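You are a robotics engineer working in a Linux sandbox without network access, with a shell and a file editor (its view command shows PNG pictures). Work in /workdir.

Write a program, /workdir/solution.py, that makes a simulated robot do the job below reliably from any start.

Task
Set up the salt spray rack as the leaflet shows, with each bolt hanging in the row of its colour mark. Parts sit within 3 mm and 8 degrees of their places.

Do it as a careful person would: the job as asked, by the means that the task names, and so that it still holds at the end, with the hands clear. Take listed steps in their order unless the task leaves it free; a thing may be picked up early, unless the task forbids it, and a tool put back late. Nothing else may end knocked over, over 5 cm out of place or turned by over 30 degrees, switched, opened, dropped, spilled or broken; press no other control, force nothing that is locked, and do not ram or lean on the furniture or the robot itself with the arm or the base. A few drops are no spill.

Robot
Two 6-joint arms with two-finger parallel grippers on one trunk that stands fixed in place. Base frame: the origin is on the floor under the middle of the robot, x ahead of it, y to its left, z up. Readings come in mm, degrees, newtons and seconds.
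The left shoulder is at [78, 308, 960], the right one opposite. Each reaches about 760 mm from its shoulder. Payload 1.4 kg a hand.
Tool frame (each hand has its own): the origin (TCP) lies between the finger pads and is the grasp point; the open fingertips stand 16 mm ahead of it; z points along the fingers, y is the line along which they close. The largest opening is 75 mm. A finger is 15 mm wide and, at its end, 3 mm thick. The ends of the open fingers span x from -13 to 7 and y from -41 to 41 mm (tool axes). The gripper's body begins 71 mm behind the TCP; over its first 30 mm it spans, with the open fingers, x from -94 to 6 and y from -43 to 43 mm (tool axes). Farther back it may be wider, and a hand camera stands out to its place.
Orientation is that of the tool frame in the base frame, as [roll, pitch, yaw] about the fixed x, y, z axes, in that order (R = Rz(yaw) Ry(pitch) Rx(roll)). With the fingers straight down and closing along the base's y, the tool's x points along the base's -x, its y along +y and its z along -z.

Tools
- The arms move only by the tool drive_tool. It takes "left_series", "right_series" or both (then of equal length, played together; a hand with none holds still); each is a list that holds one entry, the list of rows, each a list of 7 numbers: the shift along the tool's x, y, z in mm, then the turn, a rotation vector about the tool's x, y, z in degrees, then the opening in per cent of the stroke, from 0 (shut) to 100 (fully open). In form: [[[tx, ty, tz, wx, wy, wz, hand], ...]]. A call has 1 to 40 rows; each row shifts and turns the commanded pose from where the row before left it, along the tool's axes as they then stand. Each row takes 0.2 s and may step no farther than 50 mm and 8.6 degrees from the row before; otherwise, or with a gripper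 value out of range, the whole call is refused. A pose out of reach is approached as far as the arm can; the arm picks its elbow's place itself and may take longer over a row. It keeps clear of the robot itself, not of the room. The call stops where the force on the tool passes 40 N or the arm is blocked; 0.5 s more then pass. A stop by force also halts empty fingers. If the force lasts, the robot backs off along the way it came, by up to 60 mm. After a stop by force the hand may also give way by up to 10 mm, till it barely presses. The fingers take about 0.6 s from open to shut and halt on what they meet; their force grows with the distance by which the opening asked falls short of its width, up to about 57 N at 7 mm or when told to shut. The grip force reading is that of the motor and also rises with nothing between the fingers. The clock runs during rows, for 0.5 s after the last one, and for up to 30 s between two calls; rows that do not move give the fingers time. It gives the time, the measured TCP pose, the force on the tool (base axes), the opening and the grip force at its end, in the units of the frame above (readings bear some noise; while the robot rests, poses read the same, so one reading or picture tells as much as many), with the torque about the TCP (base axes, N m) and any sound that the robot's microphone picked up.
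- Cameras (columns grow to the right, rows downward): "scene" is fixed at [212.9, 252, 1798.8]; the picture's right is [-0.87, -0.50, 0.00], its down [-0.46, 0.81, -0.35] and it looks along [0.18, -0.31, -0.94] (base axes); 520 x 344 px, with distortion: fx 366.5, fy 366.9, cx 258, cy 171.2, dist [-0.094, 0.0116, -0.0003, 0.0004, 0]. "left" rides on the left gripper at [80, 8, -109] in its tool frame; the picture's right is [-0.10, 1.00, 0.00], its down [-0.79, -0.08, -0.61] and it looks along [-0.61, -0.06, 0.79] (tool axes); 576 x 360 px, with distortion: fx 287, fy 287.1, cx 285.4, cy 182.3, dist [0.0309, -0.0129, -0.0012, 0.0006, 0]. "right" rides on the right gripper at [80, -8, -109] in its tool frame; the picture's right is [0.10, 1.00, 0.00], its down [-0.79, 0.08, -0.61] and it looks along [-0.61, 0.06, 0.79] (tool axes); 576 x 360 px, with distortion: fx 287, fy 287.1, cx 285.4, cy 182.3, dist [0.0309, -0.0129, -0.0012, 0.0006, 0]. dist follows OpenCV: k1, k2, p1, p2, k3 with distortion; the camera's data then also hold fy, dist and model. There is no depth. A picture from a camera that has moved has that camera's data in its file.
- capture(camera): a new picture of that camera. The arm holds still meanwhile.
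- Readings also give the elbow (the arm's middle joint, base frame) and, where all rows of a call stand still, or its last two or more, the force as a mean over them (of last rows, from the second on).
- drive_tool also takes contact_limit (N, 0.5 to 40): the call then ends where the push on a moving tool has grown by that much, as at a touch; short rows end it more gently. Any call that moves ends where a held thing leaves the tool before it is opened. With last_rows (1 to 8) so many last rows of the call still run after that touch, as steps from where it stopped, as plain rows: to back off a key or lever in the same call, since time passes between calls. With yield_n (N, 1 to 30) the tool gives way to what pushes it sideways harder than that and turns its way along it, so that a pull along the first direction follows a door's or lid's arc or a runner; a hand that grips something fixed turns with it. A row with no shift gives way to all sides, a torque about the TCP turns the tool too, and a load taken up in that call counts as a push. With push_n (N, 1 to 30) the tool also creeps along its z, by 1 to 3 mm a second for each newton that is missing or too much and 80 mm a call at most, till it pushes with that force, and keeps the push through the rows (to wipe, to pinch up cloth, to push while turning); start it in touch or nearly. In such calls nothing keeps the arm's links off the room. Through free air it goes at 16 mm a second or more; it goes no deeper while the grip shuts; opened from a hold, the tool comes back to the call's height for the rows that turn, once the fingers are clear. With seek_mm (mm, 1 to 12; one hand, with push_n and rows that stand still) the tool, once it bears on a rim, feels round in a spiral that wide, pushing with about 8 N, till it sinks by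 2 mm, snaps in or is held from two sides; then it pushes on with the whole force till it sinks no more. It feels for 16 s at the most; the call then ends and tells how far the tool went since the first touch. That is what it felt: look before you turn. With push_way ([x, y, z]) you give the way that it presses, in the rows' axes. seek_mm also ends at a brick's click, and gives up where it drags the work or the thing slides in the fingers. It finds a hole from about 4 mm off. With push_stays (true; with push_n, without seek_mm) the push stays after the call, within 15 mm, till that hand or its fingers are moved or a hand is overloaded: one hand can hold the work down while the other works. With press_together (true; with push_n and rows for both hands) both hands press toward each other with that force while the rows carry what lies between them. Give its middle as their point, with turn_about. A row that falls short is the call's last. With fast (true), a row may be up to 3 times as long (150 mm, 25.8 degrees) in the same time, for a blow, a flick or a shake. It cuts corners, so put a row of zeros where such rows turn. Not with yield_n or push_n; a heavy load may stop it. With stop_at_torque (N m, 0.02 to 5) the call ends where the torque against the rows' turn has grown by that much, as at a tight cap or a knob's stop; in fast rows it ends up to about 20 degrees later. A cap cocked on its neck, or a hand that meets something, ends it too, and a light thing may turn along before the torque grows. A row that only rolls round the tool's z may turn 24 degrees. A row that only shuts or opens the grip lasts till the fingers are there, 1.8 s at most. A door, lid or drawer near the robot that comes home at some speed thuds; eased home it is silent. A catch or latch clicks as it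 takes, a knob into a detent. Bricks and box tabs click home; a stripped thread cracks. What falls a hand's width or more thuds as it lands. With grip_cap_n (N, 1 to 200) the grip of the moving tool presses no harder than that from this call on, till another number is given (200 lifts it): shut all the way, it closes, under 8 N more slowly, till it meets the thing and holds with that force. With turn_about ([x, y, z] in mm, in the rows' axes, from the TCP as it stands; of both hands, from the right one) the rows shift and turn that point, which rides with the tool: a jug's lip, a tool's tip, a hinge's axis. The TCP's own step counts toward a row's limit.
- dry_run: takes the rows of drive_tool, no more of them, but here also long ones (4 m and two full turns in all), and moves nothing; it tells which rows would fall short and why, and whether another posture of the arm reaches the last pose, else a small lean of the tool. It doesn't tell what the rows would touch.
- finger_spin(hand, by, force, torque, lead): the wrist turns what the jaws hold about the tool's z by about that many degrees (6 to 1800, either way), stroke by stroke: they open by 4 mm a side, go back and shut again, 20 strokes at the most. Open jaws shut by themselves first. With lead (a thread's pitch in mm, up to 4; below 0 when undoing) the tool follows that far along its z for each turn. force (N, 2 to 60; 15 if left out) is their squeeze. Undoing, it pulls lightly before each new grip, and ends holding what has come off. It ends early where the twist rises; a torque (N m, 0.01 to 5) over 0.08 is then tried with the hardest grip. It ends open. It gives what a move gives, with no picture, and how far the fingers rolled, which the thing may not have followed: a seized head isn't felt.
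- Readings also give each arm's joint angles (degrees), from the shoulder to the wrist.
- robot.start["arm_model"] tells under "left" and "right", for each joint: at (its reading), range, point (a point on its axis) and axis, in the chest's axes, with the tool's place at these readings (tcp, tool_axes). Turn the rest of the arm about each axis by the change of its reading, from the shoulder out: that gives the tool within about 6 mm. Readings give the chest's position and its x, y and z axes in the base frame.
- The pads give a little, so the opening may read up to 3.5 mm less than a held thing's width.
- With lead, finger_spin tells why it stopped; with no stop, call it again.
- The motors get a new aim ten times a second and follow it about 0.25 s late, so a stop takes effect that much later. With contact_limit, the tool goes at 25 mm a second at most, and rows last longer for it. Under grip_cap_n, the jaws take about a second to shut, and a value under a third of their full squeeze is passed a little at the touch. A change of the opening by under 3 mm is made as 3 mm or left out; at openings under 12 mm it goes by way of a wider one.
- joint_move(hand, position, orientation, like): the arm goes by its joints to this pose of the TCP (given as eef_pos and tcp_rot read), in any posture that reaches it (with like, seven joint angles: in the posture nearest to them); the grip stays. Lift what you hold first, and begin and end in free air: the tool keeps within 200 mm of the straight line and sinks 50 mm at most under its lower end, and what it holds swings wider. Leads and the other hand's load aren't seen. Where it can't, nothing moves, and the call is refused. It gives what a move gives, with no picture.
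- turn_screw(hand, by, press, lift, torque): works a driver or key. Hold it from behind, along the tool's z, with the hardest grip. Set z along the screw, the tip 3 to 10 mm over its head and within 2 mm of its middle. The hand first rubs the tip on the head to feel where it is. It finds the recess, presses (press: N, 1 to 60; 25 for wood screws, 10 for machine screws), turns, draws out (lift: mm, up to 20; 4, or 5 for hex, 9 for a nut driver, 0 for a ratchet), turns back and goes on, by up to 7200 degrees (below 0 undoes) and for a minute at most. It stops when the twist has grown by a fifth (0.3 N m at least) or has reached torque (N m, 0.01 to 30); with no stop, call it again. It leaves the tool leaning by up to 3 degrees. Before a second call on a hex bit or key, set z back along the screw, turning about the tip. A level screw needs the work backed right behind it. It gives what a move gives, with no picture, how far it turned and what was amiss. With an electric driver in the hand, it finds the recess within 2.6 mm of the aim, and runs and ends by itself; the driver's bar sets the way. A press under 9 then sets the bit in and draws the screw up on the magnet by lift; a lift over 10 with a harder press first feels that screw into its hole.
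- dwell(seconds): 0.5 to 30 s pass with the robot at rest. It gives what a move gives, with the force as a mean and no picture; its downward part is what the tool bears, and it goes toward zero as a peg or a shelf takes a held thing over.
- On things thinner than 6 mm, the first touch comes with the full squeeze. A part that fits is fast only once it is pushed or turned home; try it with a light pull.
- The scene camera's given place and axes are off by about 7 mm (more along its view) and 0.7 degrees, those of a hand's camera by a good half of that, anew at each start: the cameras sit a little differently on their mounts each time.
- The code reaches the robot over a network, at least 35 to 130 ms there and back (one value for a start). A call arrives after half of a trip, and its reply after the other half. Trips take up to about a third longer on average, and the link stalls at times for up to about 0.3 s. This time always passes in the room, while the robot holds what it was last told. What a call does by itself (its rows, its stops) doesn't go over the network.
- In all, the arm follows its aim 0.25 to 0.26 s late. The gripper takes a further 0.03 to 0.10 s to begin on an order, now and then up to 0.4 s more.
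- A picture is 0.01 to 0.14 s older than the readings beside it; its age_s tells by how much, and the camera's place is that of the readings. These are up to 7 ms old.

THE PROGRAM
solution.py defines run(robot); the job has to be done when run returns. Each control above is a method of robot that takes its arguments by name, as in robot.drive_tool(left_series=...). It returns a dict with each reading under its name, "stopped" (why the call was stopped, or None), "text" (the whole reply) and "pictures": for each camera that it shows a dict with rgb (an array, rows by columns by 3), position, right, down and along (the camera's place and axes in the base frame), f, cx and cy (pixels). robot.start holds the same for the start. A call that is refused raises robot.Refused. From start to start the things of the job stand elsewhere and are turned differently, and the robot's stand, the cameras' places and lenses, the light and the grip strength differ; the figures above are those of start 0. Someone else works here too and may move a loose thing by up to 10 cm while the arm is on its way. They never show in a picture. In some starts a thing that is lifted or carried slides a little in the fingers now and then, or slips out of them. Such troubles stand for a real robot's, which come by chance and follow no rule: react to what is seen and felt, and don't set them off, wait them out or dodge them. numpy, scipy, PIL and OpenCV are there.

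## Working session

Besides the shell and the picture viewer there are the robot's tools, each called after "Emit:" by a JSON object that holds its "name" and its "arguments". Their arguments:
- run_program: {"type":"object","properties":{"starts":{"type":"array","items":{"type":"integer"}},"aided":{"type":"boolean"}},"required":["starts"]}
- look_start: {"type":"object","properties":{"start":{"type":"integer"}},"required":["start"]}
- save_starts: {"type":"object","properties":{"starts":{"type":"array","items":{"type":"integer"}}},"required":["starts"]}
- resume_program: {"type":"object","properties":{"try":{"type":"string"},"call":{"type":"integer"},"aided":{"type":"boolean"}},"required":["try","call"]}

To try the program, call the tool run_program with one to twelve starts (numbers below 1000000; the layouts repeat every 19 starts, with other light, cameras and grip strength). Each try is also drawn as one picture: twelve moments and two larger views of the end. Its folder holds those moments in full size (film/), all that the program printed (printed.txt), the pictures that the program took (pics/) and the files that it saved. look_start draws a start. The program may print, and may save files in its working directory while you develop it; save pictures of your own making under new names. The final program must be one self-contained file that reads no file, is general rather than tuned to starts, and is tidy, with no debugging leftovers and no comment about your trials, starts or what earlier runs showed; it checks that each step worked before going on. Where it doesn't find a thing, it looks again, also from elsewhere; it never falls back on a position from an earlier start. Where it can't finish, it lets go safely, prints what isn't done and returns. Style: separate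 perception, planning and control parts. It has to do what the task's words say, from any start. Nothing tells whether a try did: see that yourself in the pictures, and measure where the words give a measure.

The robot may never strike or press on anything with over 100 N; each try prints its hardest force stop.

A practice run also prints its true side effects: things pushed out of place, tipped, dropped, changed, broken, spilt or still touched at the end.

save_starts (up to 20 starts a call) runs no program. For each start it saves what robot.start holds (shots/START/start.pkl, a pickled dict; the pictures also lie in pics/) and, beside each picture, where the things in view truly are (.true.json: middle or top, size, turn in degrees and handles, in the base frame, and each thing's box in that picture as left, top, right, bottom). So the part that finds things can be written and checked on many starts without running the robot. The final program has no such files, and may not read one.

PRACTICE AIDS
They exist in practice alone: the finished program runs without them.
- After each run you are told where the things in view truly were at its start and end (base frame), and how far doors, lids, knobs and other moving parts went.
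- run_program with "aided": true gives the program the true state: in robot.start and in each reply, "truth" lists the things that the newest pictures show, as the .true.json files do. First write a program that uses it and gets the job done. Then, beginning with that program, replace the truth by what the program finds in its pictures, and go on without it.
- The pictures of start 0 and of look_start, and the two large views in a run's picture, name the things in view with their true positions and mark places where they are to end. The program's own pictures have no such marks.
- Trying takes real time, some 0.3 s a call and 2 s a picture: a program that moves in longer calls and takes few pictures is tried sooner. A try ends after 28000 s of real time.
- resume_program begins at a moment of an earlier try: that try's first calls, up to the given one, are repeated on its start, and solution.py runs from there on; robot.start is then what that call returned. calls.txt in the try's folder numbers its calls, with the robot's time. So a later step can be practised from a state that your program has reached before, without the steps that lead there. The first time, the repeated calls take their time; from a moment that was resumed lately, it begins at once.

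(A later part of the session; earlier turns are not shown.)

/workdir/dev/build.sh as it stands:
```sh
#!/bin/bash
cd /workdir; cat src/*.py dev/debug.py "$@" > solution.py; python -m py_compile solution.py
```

```bash
cd /workdir && cat src/f_plan.py src/f_task.py src/e_scene.py
```

```text
# ======================================================================================
# Planning: clearance and routes
# ======================================================================================

CROWDED = 1000.
CEILING = 850.
GAPS = (((2, .5), (4, 1.5), (8, 2)), ((2, 2), (6, 5), (12, 8)), ((6, 5), (12, 11), (22, 20)))


def crowding(relief, tool, opening, side):
    """A cost for hand poses: nothing in free space, a little near things, CROWDED in collision."""
    cost = np.zeros(len(tool.p))
    for group, levels in enumerate(GAPS):
        open_ = np.flatnonzero(cost < CROWDED)
        placed = tool[open_](hand_probes(opening[open_] if np.ndim(opening) else opening, side, [group]))
        for (aside, below), price in zip(levels[::-1], (1., 4., CROWDED)):
            near = (relief.gap(placed, aside) < below).any(1)
            open_, placed = open_[near], placed[near]
            cost[open_] += price
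    return cost


def arm_is_clear(relief, kinematics, joints):
    """Whether wrist and forearm keep well clear at these joint angles."""
    tool, elbow, wrist = kinematics.links(joints)
    housing = tool(vec(-HAND_ASIDE, 0, -HAND))
    out = unit((wrist - kinematics.foot) * [1, 1, 0])
    points = np.stack([housing, housing + 45 * out, wrist, (wrist + housing) / 2 + 45 * out, (wrist + elbow) / 2], -2)
    return (relief.gap(points, 44) > 45).all(-1)


def joint_line(a, b, step):
    return np.linspace(a, b, 2 + int(np.abs(b - a).max() / step))


def plan_route(relief, tracker, start, goal, opening, load=None):
    """Joint waypoints from start to goal that keep clear and travel above the loose things."""
    kinematics = tracker.kinematics
    outline = np.vstack([hand_probes(opening, kinematics.side)[::3]] + ([] if load is None else [load]))

    def price(a, b):
        joints = joint_line(a, b, 1.5)
        tool = tracker.pose(joints)
        points = tool(outline)
        cost = crowding(relief, tool, opening, kinematics.side) + CROWDED * ~arm_is_clear(relief, kinematics, joints)
        if load is not None:
            held = tool(load)
            cost += CROWDED * (relief.gap(held, 2) < 1).any(1) + 4 * (relief.gap(held, 12) < 12).any(1)
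        travel = np.diff(points, axis=0)
        low = np.clip((CEILING - points[1:, :, 2]) / 20, 0, 2)
        return (norm(travel).max(1).sum() / 100 + (low * norm(travel[..., :2])).max(1).sum() / 15
                + cost[1:-1].sum() * (1 if cost[1:-1].max(initial=0) >= CROWDED else .3))

    def stops(joints):
        pose = tracker.pose(joints)
        inward = unit((kinematics.foot - pose.p) * [1, 1, 0])
        shifts = [rise * UP + back * inward for rise in (30, 65, 100, 140) for back in (0, .8 * rise)]
        found = tracker.readings(pose.shifted(np.array(shifts)))
        return [(joints, 0.)] + [(q, price(joints, q)) for q in found[kinematics.slack(found) > 1]]

    best = (price(start, goal), [start, goal])
    if best[0] > 1 + norm(tracker.pose(start).p - tracker.pose(goal).p) / 70:
        pairs = sorted(((ca + cb, a, b) for a, ca in stops(start) for b, cb in stops(goal)), key=lambda pair: pair[0])
        for ends, a, b in pairs:
            if ends + 1 < best[0]:
                middle = (a + b) / 2
                high = vec(middle[0], 10, 80, 65, 90, middle[5])
                best = min(best, (ends + price(a, b), [start, a, b, goal]), key=lambda option: option[0])
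                if best[0] >= CROWDED / 20:
                    best = min(best, (ends + price(a, high) + price(high, b), [start, a, high, b, goal]),
                               key=lambda option: option[0])
    return best[1] if best[0] < CROWDED else None


# ======================================================================================
# Planning: where to look from
# ======================================================================================

def plan_views(world, tracker, sample, targets, limit, rng, near=330.):
    """Joint readings from which a hand's camera sees the targets, each from three sides if it can.

    sample is any view of that camera, posed in the tool frame."""
    relief, side = world.relief(), tracker.kinematics.side
    count = 5000
    places = targets[rng.integers(len(targets), size=count)] * [1, 1, 0] + rng.uniform((-260, -170, 870), (40, 170, 990), (count, 3))
    outward = places - tracker.kinematics.foot
    tools = Pose(tool_turn(np.degrees(np.arctan2(outward[:, 1], outward[:, 0])) + rng.uniform(-80, 80, count),
                           rng.uniform(-20, 35, count)), places)
    joints = tracker.readings(tools)
    good = (tracker.kinematics.slack(joints) > 6) & (places[:, 1] * side > -150)
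    tools, joints = tools[good], joints[good]
    outline = tools(hand_probes(FULL_OPENING, side)[::3])
    good = ((relief.gap(outline, 44) > 30) & (outline[..., 2] > CEILING + 10)).all(1) & arm_is_clear(relief, tracker.kinematics, joints)
    tools, joints = tools[good][:700], joints[good][:700]
    eyes, back = tools(sample.pose.p), tools.inv()
    landmarks = np.vstack([body.pose(body.shape.points[::6]) for body in world.fixtures[1:]])
    anchored = np.clip(sample.sees(back(landmarks)).sum(1) / 35, 0, 1) ** 2
    rays = eyes[:, None] - targets
    worth = sample.sees(back(targets)) * np.minimum(near / norm(rays), 1) ** 2 * anchored[:, None]
    for aside in circle(22, 0, 4):
        worth *= .5 + .5 * sample.sees(back(targets + aside))
    for distance in (30, 55, 90):
        worth *= relief.gap(targets + unit(rays) * distance) > 0
    need, chosen = np.ones(len(targets)), []
    while len(joints) and len(chosen) < limit:
        gain = worth @ need
        best = gain.argmax()
        if gain[best] < .035 * len(targets) * (len(chosen) > 2):
            break
        chosen.append(joints[best])
        need = need * (1 - .55 * worth[best])
        worth = worth * np.where(worth[best] > .3, np.clip(angle(rays, rays[best]) / 25, 0, 1), 1)
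    tour = [tracker.joints]
    while chosen:
        tour.append(chosen.pop(int(np.argmin([norm(q - tour[-1]) for q in chosen]))))
    return tour[1:]


# ======================================================================================
# Planning: how to grip a part and where to set it down on its way
# ======================================================================================

STAND_OFF = 38.
PICK_PLAY, RELEASE_PLAY = 13., 7.
GIVE = 3.
HOP_COST = 14.
BANKS, YAWS = (0, -9, 9), (0, -12, 12, -24, 24)


def ease(relief, tracker, tools, openings, rise):
    """The cost of working at these tool poses, coming along the fingers and going up by rise, and the poses,
    each lifted by up to GIVE where that takes the fingertips off the ground."""
    kinematics, side = tracker.kinematics, tracker.kinematics.side
    near = (tools.axis[:, 2] < -.2) & (norm(tools.p - kinematics.foot) < 760)
    lift, openings = np.zeros(len(near)), np.minimum(openings + np.zeros(len(near)), FULL_OPENING)
    lift[near] = np.maximum(1 - relief.gap(tools[near](hand_probes(openings[near], side, [0])), 2).min(1), 0)
    cost = np.where(near & (lift < GIVE), lift, CROWDED)
    tools = tools.shifted(lift[:, None] * UP)
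    for back, up, share in ((0, 0, 1), (0, rise, .3), (STAND_OFF, 0, .3), (14, 0, .3), (0, rise / 2, .3)):
        index = np.flatnonzero(cost < CROWDED)
        if len(index):
            poses = tools[index].shifted(up * UP - back * tools.axis[index])
            joints = tracker.readings(poses)
            slack = kinematics.slack(joints)
            cost[index[slack < 2]] = CROWDED
            index, poses, joints, slack = (values[slack >= 2] for values in (index, poses, joints, slack))
            tight = crowding(relief, poses, openings[index], side) + CROWDED * ~arm_is_clear(relief, kinematics, joints)
            awkward = (np.maximum(14 - slack, 0) / 6 + np.maximum(72 - joints[:, 2], 0) / 9
                       + abs(joints[:, 4] - 90) / 60 + abs(joints[:, 5]) / 150)
            cost[index] += np.where(tight >= CROWDED, CROWDED, share * (tight + awkward))
    return cost, tools


def hold_options(relief, trackers, kind, pose, rise, plays, banks=(0,), yaws=(0,)):
    """For each arm and each hold of a part at this pose: the least cost, and the tool's pose, opening and skew that have it.

    plays: how much wider than the part the fingers may open; banks, yaws: by how much they may be turned (about
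    the tool's x and the vertical) as they come, to square the part as they shut."""
    square, point, count = pose @ kind.alike[:, None] @ kind.holds, vec(0, 0, 11), len(kind.costs)
    play, bank, yaw = (values.reshape(-1, 1, 1) for values in np.meshgrid(plays, banks, yaws))
    turns = rot(yaw[:, 0] * UP)[:, None, None] @ square.R @ rot(bank[:, 0] * vec(1, 0, 0))[:, None, None]
    tools = Pose(turns.reshape(-1, 3, 3), (square(point) - turns @ point).reshape(-1, 3))
    skew, widths = np.hypot(bank, yaw), np.tile(kind.widths, (len(square.p), 1))
    openings, skews = (widths + play + .4 * skew).ravel(), (skew + 0 * widths).ravel()
    extra = (2.5 * (plays[0] - play) + 4 * (skew > 0) + skew * np.where((skew <= 12) | (widths < 40), .25, CROWDED)).ravel()
    found = []
    for tracker in trackers:
        cost, lifted = ease(relief, tracker, tools, openings, rise)
        least = (cost + extra).reshape(-1, count).argmin(0) * count + np.arange(count)
        found.append(((cost + extra)[least] + kind.costs, lifted.R[least], lifted.p[least], openings[least], skews[least]))
    costs, turns, places, openings, skews = joined(found)
    return costs, Pose(turns, places), openings, skews


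def way_out(relief, part):
    """How far a part has to be lifted to come clear of what surrounds it."""
    return max(0., 15 - relief.gap(part.pose(part.kind.skin), 4).min())


def is_berthed(relief, part):
    """Whether a part sits in a hole, on a pin or on pegs, where it can't turn."""
    return part.kind is DECK or relief.gap(part.pose(part.kind.skin)).min() < -5


def clear_spots(world, relief, foot, count):
    """Level places with much room around them, within easy reach."""
    places = world.board(grid(-190, 150, -560, 560, 0, 10).reshape(-1, 3))
    places[:, 2] = -relief.gap(places)
    level = np.all([abs(relief.gap(places + aside)) < 1 for aside in (*circle(42, 0, 8), *circle(20, 0, 4))], 0)
    room = sum(np.clip(relief.gap(places, margin) / 20 + 1, 0, 1) for margin in (44, 60, 80, 110))
    merit = np.where(level & (relief.gap(places, 44) > -1) & (abs(places[:, 2] - TABLE_Z - 6) < 8),
                     room - abs(norm((places - foot)[:, :2]) - 380) / 70, -np.inf)
    spots = []
    while len(spots) < count and merit.max() > -2:
        spots.append(places[merit.argmax()])
        merit[norm(places - spots[-1]) < 90] = -np.inf
    return spots


def set_down(kind, turn, spot):
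    """The pose of a part that touches the ground with its middle over a spot."""
    return Pose(turn, spot - turn @ kind.middle * [1, 1, 0] - (kind.skin @ turn.T)[:, 2].min() * UP)


def stations(world, relief, part, foot):
    """Where a part can be set down for a new grip, as (cost, site)."""
    kind, found = part.kind, []
    spins = (0, 30) if kind.period == 60 else (0,)
    if kind in (BOLT, POST):
        holes = [hole for hole in BLOCK_HOLES if relief.gap(world.board(vec(*hole, BLOCK_Z + 1)), 22) > 0]
        found += [(0, Site(world.block, Pose(attitude(spin), (*hole, BOARD_Z)), BLOCK_Z - BOARD_Z, 8))
                  for hole in holes for spin in spins]
    tilt = angle(part.pose.axis, UP)
    ways = [(6, poise, poise) for poise in kind.poises if poise % 180]
    ways += [(3 + (lean - poise) / 6, lean, poise) for lean, poise in kind.falls if lean < tilt]
    for spot in clear_spots(world, relief, foot, 0 if kind is DECK else 2):
        if kind is not POST:
            found += [(25 if kind is BOLT else 0, Site(FLOOR, set_down(kind, attitude(spin), spot))) for spin in spins]
        found += [(price, Site(FLOOR, set_down(kind, attitude(heading, lean, 30), spot),
                               lands=set_down(kind, attitude(heading, poise, 30), spot)))
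                  for price, lean, poise in ways for heading in range(0, 360, 45)]
    return found


def drop_places(world, relief, part, foot):
    """Where a part can be let go on the ground just as it is held, as (cost, site)."""
    return [(60, Site(FLOOR, set_down(part.kind, part.pose.R, spot))) for spot in clear_spots(world, relief, foot, 3)]


class Hop:
    """One carry of a part: which tracker's arm does it, with what opening, the tool's pose in the part's frame
    as the fingers come (take) and when they have squared it (hold), the width held, and where to."""

    def __init__(self, cost, part, tracker, opening, take, hold, width, site):
        self.cost, self.part, self.tracker, self.site = cost, part, tracker, site
        self.opening, self.take, self.hold, self.width = opening, take, hold, width


def plan_hop(world, trackers, part, goal, whim):
    """The first carry on the cheapest way that brings the part to its goal (to any free place if that is None).

    whim(count) gives extra costs that vary the choice of grip."""
    kind, relief = part.kind, world.relief(part)

    def put_costs(site):
        return hold_options(relief, trackers, kind, site.pose.shifted(site.slide * UP),
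                            site.depth + 10 - site.slide, [RELEASE_PLAY])[0]

    def take_costs(site):
        return hold_options(relief, trackers, kind, site.lands or site.pose, site.depth + 15, [PICK_PLAY])[0]

    take, tools, openings, skews = hold_options(
        relief, trackers, kind, part.pose, way_out(relief, part), [PICK_PLAY, PICK_PLAY - 5],
        *(() if is_berthed(relief, part) else (BANKS, YAWS)))
    take, rough = take + whim(len(take)), 3 * np.maximum(skews - 12, 0)
    sites, onward = [goal], [put_costs(goal) if goal else np.full(len(take), CROWDED)]
    if take.min() < CROWDED and (take + rough + onward[0]).min() > 2 * HOP_COST:
        takers, putters = (costs.reshape(len(trackers), -1).min(1) for costs in (take, onward[0]))
        handed_over = goal and putters[takers.argmin()] >= CROWDED
        foot = vec(20, 0, 0) if handed_over else trackers[takers.argmin()].kinematics.foot
        stops = [stop for stop in stations(world, relief, part, foot)
                 if goal or norm(stop[1].pose(kind.middle) - part.middle) > 60]
        puts = np.reshape([put_costs(site) + price + HOP_COST for price, site in stops], (len(stops), len(take)))
        takes = np.reshape([take_costs(site) for _, site in stops], puts.shape)
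        rest = (takes + (onward[0] if goal else 0)).min(1)
        links = np.array([(row + puts).min(1) for row in takes]).reshape(len(stops), len(stops))
        for _ in range(3):
            rest = np.minimum(rest, (links + rest).min(1, initial=np.inf))
        sites += [site for _, site in stops]
        onward += list(puts + rest[:, None])
    total = take + np.array([costs + rough * bool(site and site.depth) for site, costs in zip(sites, onward)])
    site, choice = np.unravel_index(total.argmin(), total.shape)
    if total.min() >= CROWDED:
        return None
    arm, index = divmod(choice, len(kind.costs))
    chosen, holds = part.pose.inv() @ tools[choice], kind.alike @ kind.holds[index]
    print('  hop', round(total.min(), 1), 'take', round(take[choice], 1), 'direct', round(total[0].min(), 1), 'arm', trackers[arm].kinematics.side, 'width', round(kind.widths[index], 1), 'at', kind.holds[index](vec(-1.5, 0, 11))[2].round(), 'tilt', round(angle(tools[choice].axis, -UP)), 'skew', round(norm(turn_of(holds.R @ chosen.R.T)).min()), 'goal' if site == 0 else (sites[site].pose.p.round(), sites[site].pose.axis))  # DEBUG
    return Hop(total.min(), part, trackers[arm], openings[choice], chosen,
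               holds[norm(turn_of(holds.R @ chosen.R.T)).argmin()], kind.widths[index], sites[site])


def plan_put(relief, tracker, held, opening, site):
    """The cost of setting the held part down at a site, and the turn about its axis that suits the arm best."""
    seats = site.pose @ held.kind.alike
    cost, _ = ease(relief, tracker, seats.shifted(site.slide * UP) @ held.pose.inv(),
                   opening + RELEASE_PLAY, site.depth + 10 - site.slide)
    return cost.min(), held.kind.alike[cost.argmin()]


def release_height(relief, tool, opening, side):
    """How far above this pose the tool has to stay for its fingers to open freely."""
    fingers = np.vstack(hand_probes(vec(opening, opening + RELEASE_PLAY), side, (0, 1)))
    return np.clip(1 - relief.gap(tool(fingers)).min(), 0, 10)


def roomy_opening(relief, tool, least, side):
    """An opening of least or more that brings the fingers no nearer to anything, here and on their way out."""
    poses = tool.shifted(-np.outer((0, 12, 24), tool.axis))
    openings = np.minimum(least + vec(0, 4, 8), FULL_OPENING)
    costs = [crowding(relief, poses, opening, side).sum() for opening in openings]
    return max(opening for opening, cost in zip(openings, costs) if opening == openings[0] or cost <= min(costs[0], 20))


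# ======================================================================================
# Perception: what is known of the work place
# ======================================================================================

FLOOR = Body(None, Pose())


class Site:
    """A place for a part on a carrier body.

    depth: how far the part goes in; slide: how far above its seat it may be let go;
    lands: the pose in which it comes to rest, if it is let go leaning."""

    def __init__(self, carrier, local, depth=0., slide=0., lands=None):
        self.carrier, self.local, self.depth, self.slide, self.lands = carrier, local, depth, slide, lands

    @property
    def pose(self):
        return self.carrier.pose @ self.local

    def error(self, part):
        """How far the part is from sitting here, in mm and in degrees."""
        poses = part.pose @ part.kind.alike
        turns = norm(turn_of(poses.R @ self.pose.R.T)) if part.kind.period else angle(poses.axis, self.pose.axis)
        return vec(norm(part.middle - self.pose(part.kind.middle)), turns.min())

    def is_blocked(self, kind, body):
        """Whether a body lies in, over or under the place that a part of this kind takes up here."""
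        return Relief([body]).gap(self.pose(kind.skin) * [1, 1, 0]).min() < 0


class World:
    """The fixtures and all parts that are not in a hand.

    lost: parts that did not show where they were thought to be; hints: places to search first."""

    def __init__(self, board):
        self.board = board
        self.fixtures = [Body(shape(), board) for shape in (table_shape, board_shape, base_shape)]
        _, self.block, self.base = self.fixtures
        self.platform = Body(PLATFORM, Pose())
        self.leaflet = self.cloth = None
        self.lost, self.hints = [], []
        self.parts = [Part(POST, board @ Pose(None, (x, y, BOARD_Z + 2))) for x, y in POST_SEATS]
        self.parts.append(Part(DECK, board @ Pose(None, DECK_SEAT)))

    @property
    def busy(self):
        """Leaflet, the robot's platform and cloth; till the leaflet is found, the whole strip in which it may stand counts."""
        leaflet = self.leaflet or Body(leaflet_shape(390), self.board @ Pose(None, (LEAFLET_X - 15, 0, 0)))
        return [leaflet, self.platform] + ([self.cloth] if self.cloth else [])

    def landmarks(self):
        """What a hand's camera finds its place by."""
        return self.fixtures + [part for part in self.parts if part.kind is DECK or part.snug]

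    def others(self, *without):
        return self.busy + [part for part in self.parts if part not in without]

    def relief(self, *without):
        return Relief(self.fixtures + self.others(*without) + self.lost)

    def refit(self, body, views, shift=(1.5, 1.5, .5), turn=(1, 1, 6), screens=(), least=.34):
        """Fits a body anew: True if it shows where it was thought to be, None if it is out of sight."""
        screens = [other for other in (*self.fixtures, *self.others(body), *screens)
                   if other.shape is not body.shape or other.pose is not body.pose]
        belief = information(shift, turn)
        fit = fit_body(body.shape, body.pose, views, belief, screens)
        if fit.visible < 15:
            return None
        if fit.traced < .5:
            fit = max([fit] + [fit_body(body.shape, start, views, belief, screens, prior=body.pose)
                               for start in scatter(body.pose, np.linalg.inv(belief), 9)[1:]],
                      key=lambda option: option.traced)
        print('    refit', body.kind.name if isinstance(body, Part) else 'base', round(fit.traced, 2), round(fit.visible), body.pose.twist_to(fit.pose))  # DEBUG
        if fit.traced > least:
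            body.pose = fit.pose
        return fit.traced > least

    def lose(self, part):
        if part in self.parts:
            self.parts.remove(part)
        self.lost.append(part)
        self.hints.append(part.middle)

    def audit(self, views, parts):
        """Checks these parts against the views that were taken near them."""
        for part in parts:
            near = [view for view in views if norm(view.pose.p - part.middle) < 420 and view.sees(part.middle)]
            if len(near) > 1 and self.refit(part, near, (1.5, 1.5, .5), (1, 1, 3)) is False:
                self.lose(part)

    def missing(self):
        """The kinds of the parts whose place is not known."""
        known = [part.kind for part in self.parts]
        return [kind for kind in KINDS for _ in range(kind.count - known.count(kind))]

    def discover(self, views, berths, thorough):
        """Searches the views for the missing parts: where they were, in the berths (parts posed where
        one may be stuck), then anywhere. Gives the places that need a closer look."""
        self.leaflet = self.leaflet or find_leaflet(views, self.board)
        self.cloth = self.cloth or find_cloth(views, self.board, self.fixtures)
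        for guess in (*self.lost, *berths):
            if (guess.kind in self.missing() and all(norm(guess.middle - part.middle) > 12 for part in self.parts)
                    and self.refit(guess, views, (2, 2, 1), (2, 2, 20), least=.4)):
                guess.studied = True
                self.adopt([guess], views)
        if not self.missing():
            return []
        ground = Relief(self.fixtures + self.busy[:1] + [part for part in self.parts if part.kind is DECK])
        found, doubts = find_parts(views, self.missing(), self.fixtures + self.parts, self.busy, ground, thorough)
        for part in found:
            part.pose = levelled(part, ground)
        self.adopt(found, views)
        return doubts

    def adopt(self, found, views):
        """Takes in parts that were found; each bolt gets one of the finishes that are missing."""
        screens = self.fixtures + self.others() + found
        tones = [(part, tone(views, part, self.board, screens)) for part in found if part.kind is BOLT]
        tones = [(part, seen) for part, seen in tones if seen is not None]
        known = [part.finish for part in self.parts]
        open_ = [finish for finish in FINISHES for _ in range(2 - known.count(finish))]
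        finishes = sort_by_tone([seen for _, seen in tones], open_, BOLT_TONES)
        for index, finish in finishes.items():
            tones[index][0].finish = finish
        self.parts += [part for part in found if part.kind is not BOLT] + [tones[index][0] for index in finishes]
        self.lost = [part for part in self.lost if part not in self.parts and part.kind in self.missing()]
        for part in found: print('  found', part.kind.name, part.finish, part.middle, part.pose.axis)  # DEBUG

    def read_marks(self, views):
        """The row that is marked for each finish; None unless all three marks show."""
        marks = [Body(Shape().box(MARK_X - 7, MARK_X + 7, DECK_Y + row - 15, DECK_Y + row + 15, BASE_Z - .1, BASE_Z),
                      self.board) for row in ROWS]
        tones = [tone(views, mark, self.board, self.fixtures + self.others()) for mark in marks]
        if any(seen is None for seen in tones):
            return None
        return {finish: ROWS[index] for index, finish in sort_by_tone(tones, FINISHES, MARK_TONES).items()}
```

```bash
cd /workdir && bash dev/build.sh && ls runs/017_start102 && head -c 1500 runs/017_start102/calls.txt && grep -l "would meet" -r runs --include=*.txt | head; cat dev/debug.py | head -90
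```

```text
calls.txt
film
film.png
log.txt
pics
printed.txt
solution.py
traces.pkl
v001.pkl
v002.pkl
v003.pkl
v004.pkl
v005.pkl
v006.pkl
v007.pkl
v008.pkl
v009.pkl
v010.pkl
v011.pkl
v012.pkl
v013.pkl
v014.pkl
v015.pkl
v016.pkl
v017.pkl
v018.pkl
v019.pkl
v020.pkl
v021.pkl
v022.pkl
v023.pkl
v024.pkl
v025.pkl
v026.pkl
v027.pkl
v028.pkl
v029.pkl
v030.pkl
v031.pkl
v032.pkl
v033.pkl
v034.pkl
v035.pkl
v036.pkl
v037.pkl
v038.pkl
v039.pkl
v040.pkl
v041.pkl
v042.pkl
v043.pkl
v044.pkl
v045.pkl
v046.pkl
v047.pkl
v048.pkl
v049.pkl
v050.pkl
v051.pkl
v052.pkl
v053.pkl
v054.pkl
v055.pkl
v056.pkl
v057.pkl
v058.pkl
v059.pkl
v060.pkl
v061.pkl
v062.pkl
v063.pkl
v064.pkl
v065.pkl
v066.pkl
v067.pkl
v068.pkl
v069.pkl
v070.pkl
v071.pkl
v072.pkl
v073.pkl
v074.pkl
v075.pkl
v076.pkl
v077.pkl
v078.pkl
v079.pkl
v080.pkl
v081.pkl
v082.pkl
v083.pkl
v084.pkl
v085.pkl
v086.pkl
v087.pkl
v088.pkl
v089.pkl
v090.pkl
v091.pkl
v092.pkl
v093.pkl
v094.pkl
v095.pkl
v096.pkl
v097.pkl
v098.pkl
v099.pkl
v100.pkl
v101.pkl
v102.pkl
v103.pkl
v104.pkl
v105.pkl
v106.pkl
v107.pkl
v108.pkl
v109.pkl
v110.pkl
v111.pkl
v112.pkl
v113.pkl
v114.pkl
v115.pkl
v116.pkl
v117.pkl
v118.pkl
v119.pkl
v120.pkl
v121.pkl
v122.pkl
v123.pkl
v124.pkl
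v125.pkl
v126.pkl
v127.pkl
1 3.6 s drive_tool
2 4.6 s drive_tool
3 4.7 s capture
4 6.0 s drive_tool
5 6.1 s capture
6 7.3 s drive_tool
7 7.4 s capture
8 10.7 s drive_tool
9 11.7 s drive_tool
10 11.8 s capture
11 13.2 s drive_tool
12 13.3 s capture
13 14.5 s drive_tool
14 14.6 s capture
15 17.3 s drive_tool
16 17.4 s capture
17 20.1 s drive_tool
18 20.2 s capture
19 22.6 s drive_tool
20 22.7 s capture
21 25.2 s drive_tool
22 25.3 s capture
23 29.1 s drive_tool
24 31.7 s drive_tool
25 31.8 s capture
26 34.4 s drive_tool
27 34.5 s capture
28 37.5 s drive_tool
29 37.6 s capture
30 40.6 s drive_tool
31 40.7 s capture
32 43.8 s drive_tool
33 43.9 s capture
34 46.1 s drive_tool
35 46.2 s capture
36 48.8 s drive_tool
37 48.9 s capture
38 52.4 s drive_tool
39 52.5 s capture
40 84.7 s drive_tool
41 84.8 s capture
42 87.2 s drive_tool
43 87.3 s capture
44 91.7 s drive_tool
45 91.8 s capture
46 94.0 s drive_tool
47 94.0 s capture
48 96.3 s drive_tool
49 96.4 s capture
50 108.0 s drive_tool
51 108.2 s capture
52 110.1 s drive_tool
53 110.2 s capture
54 113.5 s drive_tool
55 113.6 s capture
56 116.1 s drive_tool
57 116.2 s capture
58 121.2 s drive_tool
59 121.3 s capture
60 135.6 s drive_tool
61 135.7 s capture
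62 137.2 s drive_tool
63 139.4 s drive_tool
64 140.9 s drive_tool
65 141.0 s capture
66 142.5 s drive_tool
67 142.6 s capture
68 145.7 s drive_tool
69 147.3 s drive_tool
70 147.5 s capture
71 149.7 s drive_tool
72 151.3 s drive_tool
73 152.6 s drive_tool
74 154.4 s drive_tool
75 154.5 s capture
76 158.9 s driruns/018_start102/printed.txt


import pickle, time
np.set_printoptions(precision=2, suppress=True, linewidth=170)
import builtins
def print(*values):
    text = ' '.join(str(v) for v in values)
    with open('log.txt', 'a') as f: f.write(text + '\n')
    if not text.startswith((' ', 'STEP')): builtins.print(text)
COUNT, TRUE, TRACES = [0], {}, []
CENTRES = {'nut': 7, 'bolt': 30, 'tube': 42.5, 'funnel': 24, 'post': 38, 'deck': 15}
def remember_truth(robot):
    for t in robot.start.get('truth') or []:
        if t['name'].endswith('base') or t['name'].endswith('board'): TRUE['base'] = t['centre']
def truth_of(worker, part):
    if not getattr(worker, 'truth', None) or 'base' not in TRUE: return None
    W = worker.world.board @ Pose(None, (-TRUE['base'][0], -TRUE['base'][1], 0))
    c = part.pose(vec(0, 0, CENTRES[part.kind.name]))
    ts = [t for t in worker.truth if t['name'].split()[-1] == part.kind.name]
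    if not ts: return None
    t = min(ts, key=lambda t: norm(W(vec(*t['centre'])) - c))
    return c - W(vec(*t['centre'])), t
def check_held(worker):
    r = truth_of(worker, worker.carried()[0])
    if r: print('      held err', r[0], 'tilt', round(angle(worker.carried()[0].pose.axis, UP), 1), r[1].get('tilt'))
def log_trace(arm, path, driven, free):
    TRACES.append((arm.name, np.array(path), arm.joints, driven, free, arm.opening, arm.order))
    pickle.dump(TRACES, open('traces.pkl', 'wb'))
def note(tag, worker, view, *values):
    COUNT[0] += 1
    print('   ', tag, COUNT[0], worker.arm.name[0], 't', worker.arm.reply['time_s'], *values)
    for part in worker.world.parts:
        r = view.sees(part.middle) and truth_of(worker, part)
        if r and 3 < norm(r[0]) and not getattr(part, 'told', 0) and COUNT[0] > 12 and norm(part.middle - view.pose.p) < 300:
            part.told = 1; print('      OFF', part.kind.name, part.middle, r[0], r[1].get('tilt'))
    with open(f'v{COUNT[0]:03d}.pkl', 'wb') as f:
        pickle.dump(dict(rgb=cv2.imencode('.png', view.rgb)[1], focal=view.focal, centre=view.centre, R=view.pose.R, p=view.pose.p, board=(worker.world.board.R, worker.world.board.p),
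                         mount=(worker.camera.mount.R, worker.camera.mount.p), opening=worker.arm.opening, truth=getattr(worker, 'truth', None), base=TRUE.get('base'),
                         parts=[(p.kind.name, p.pose.R, p.pose.p) for p in worker.world.parts + worker.carried()]), f)
```

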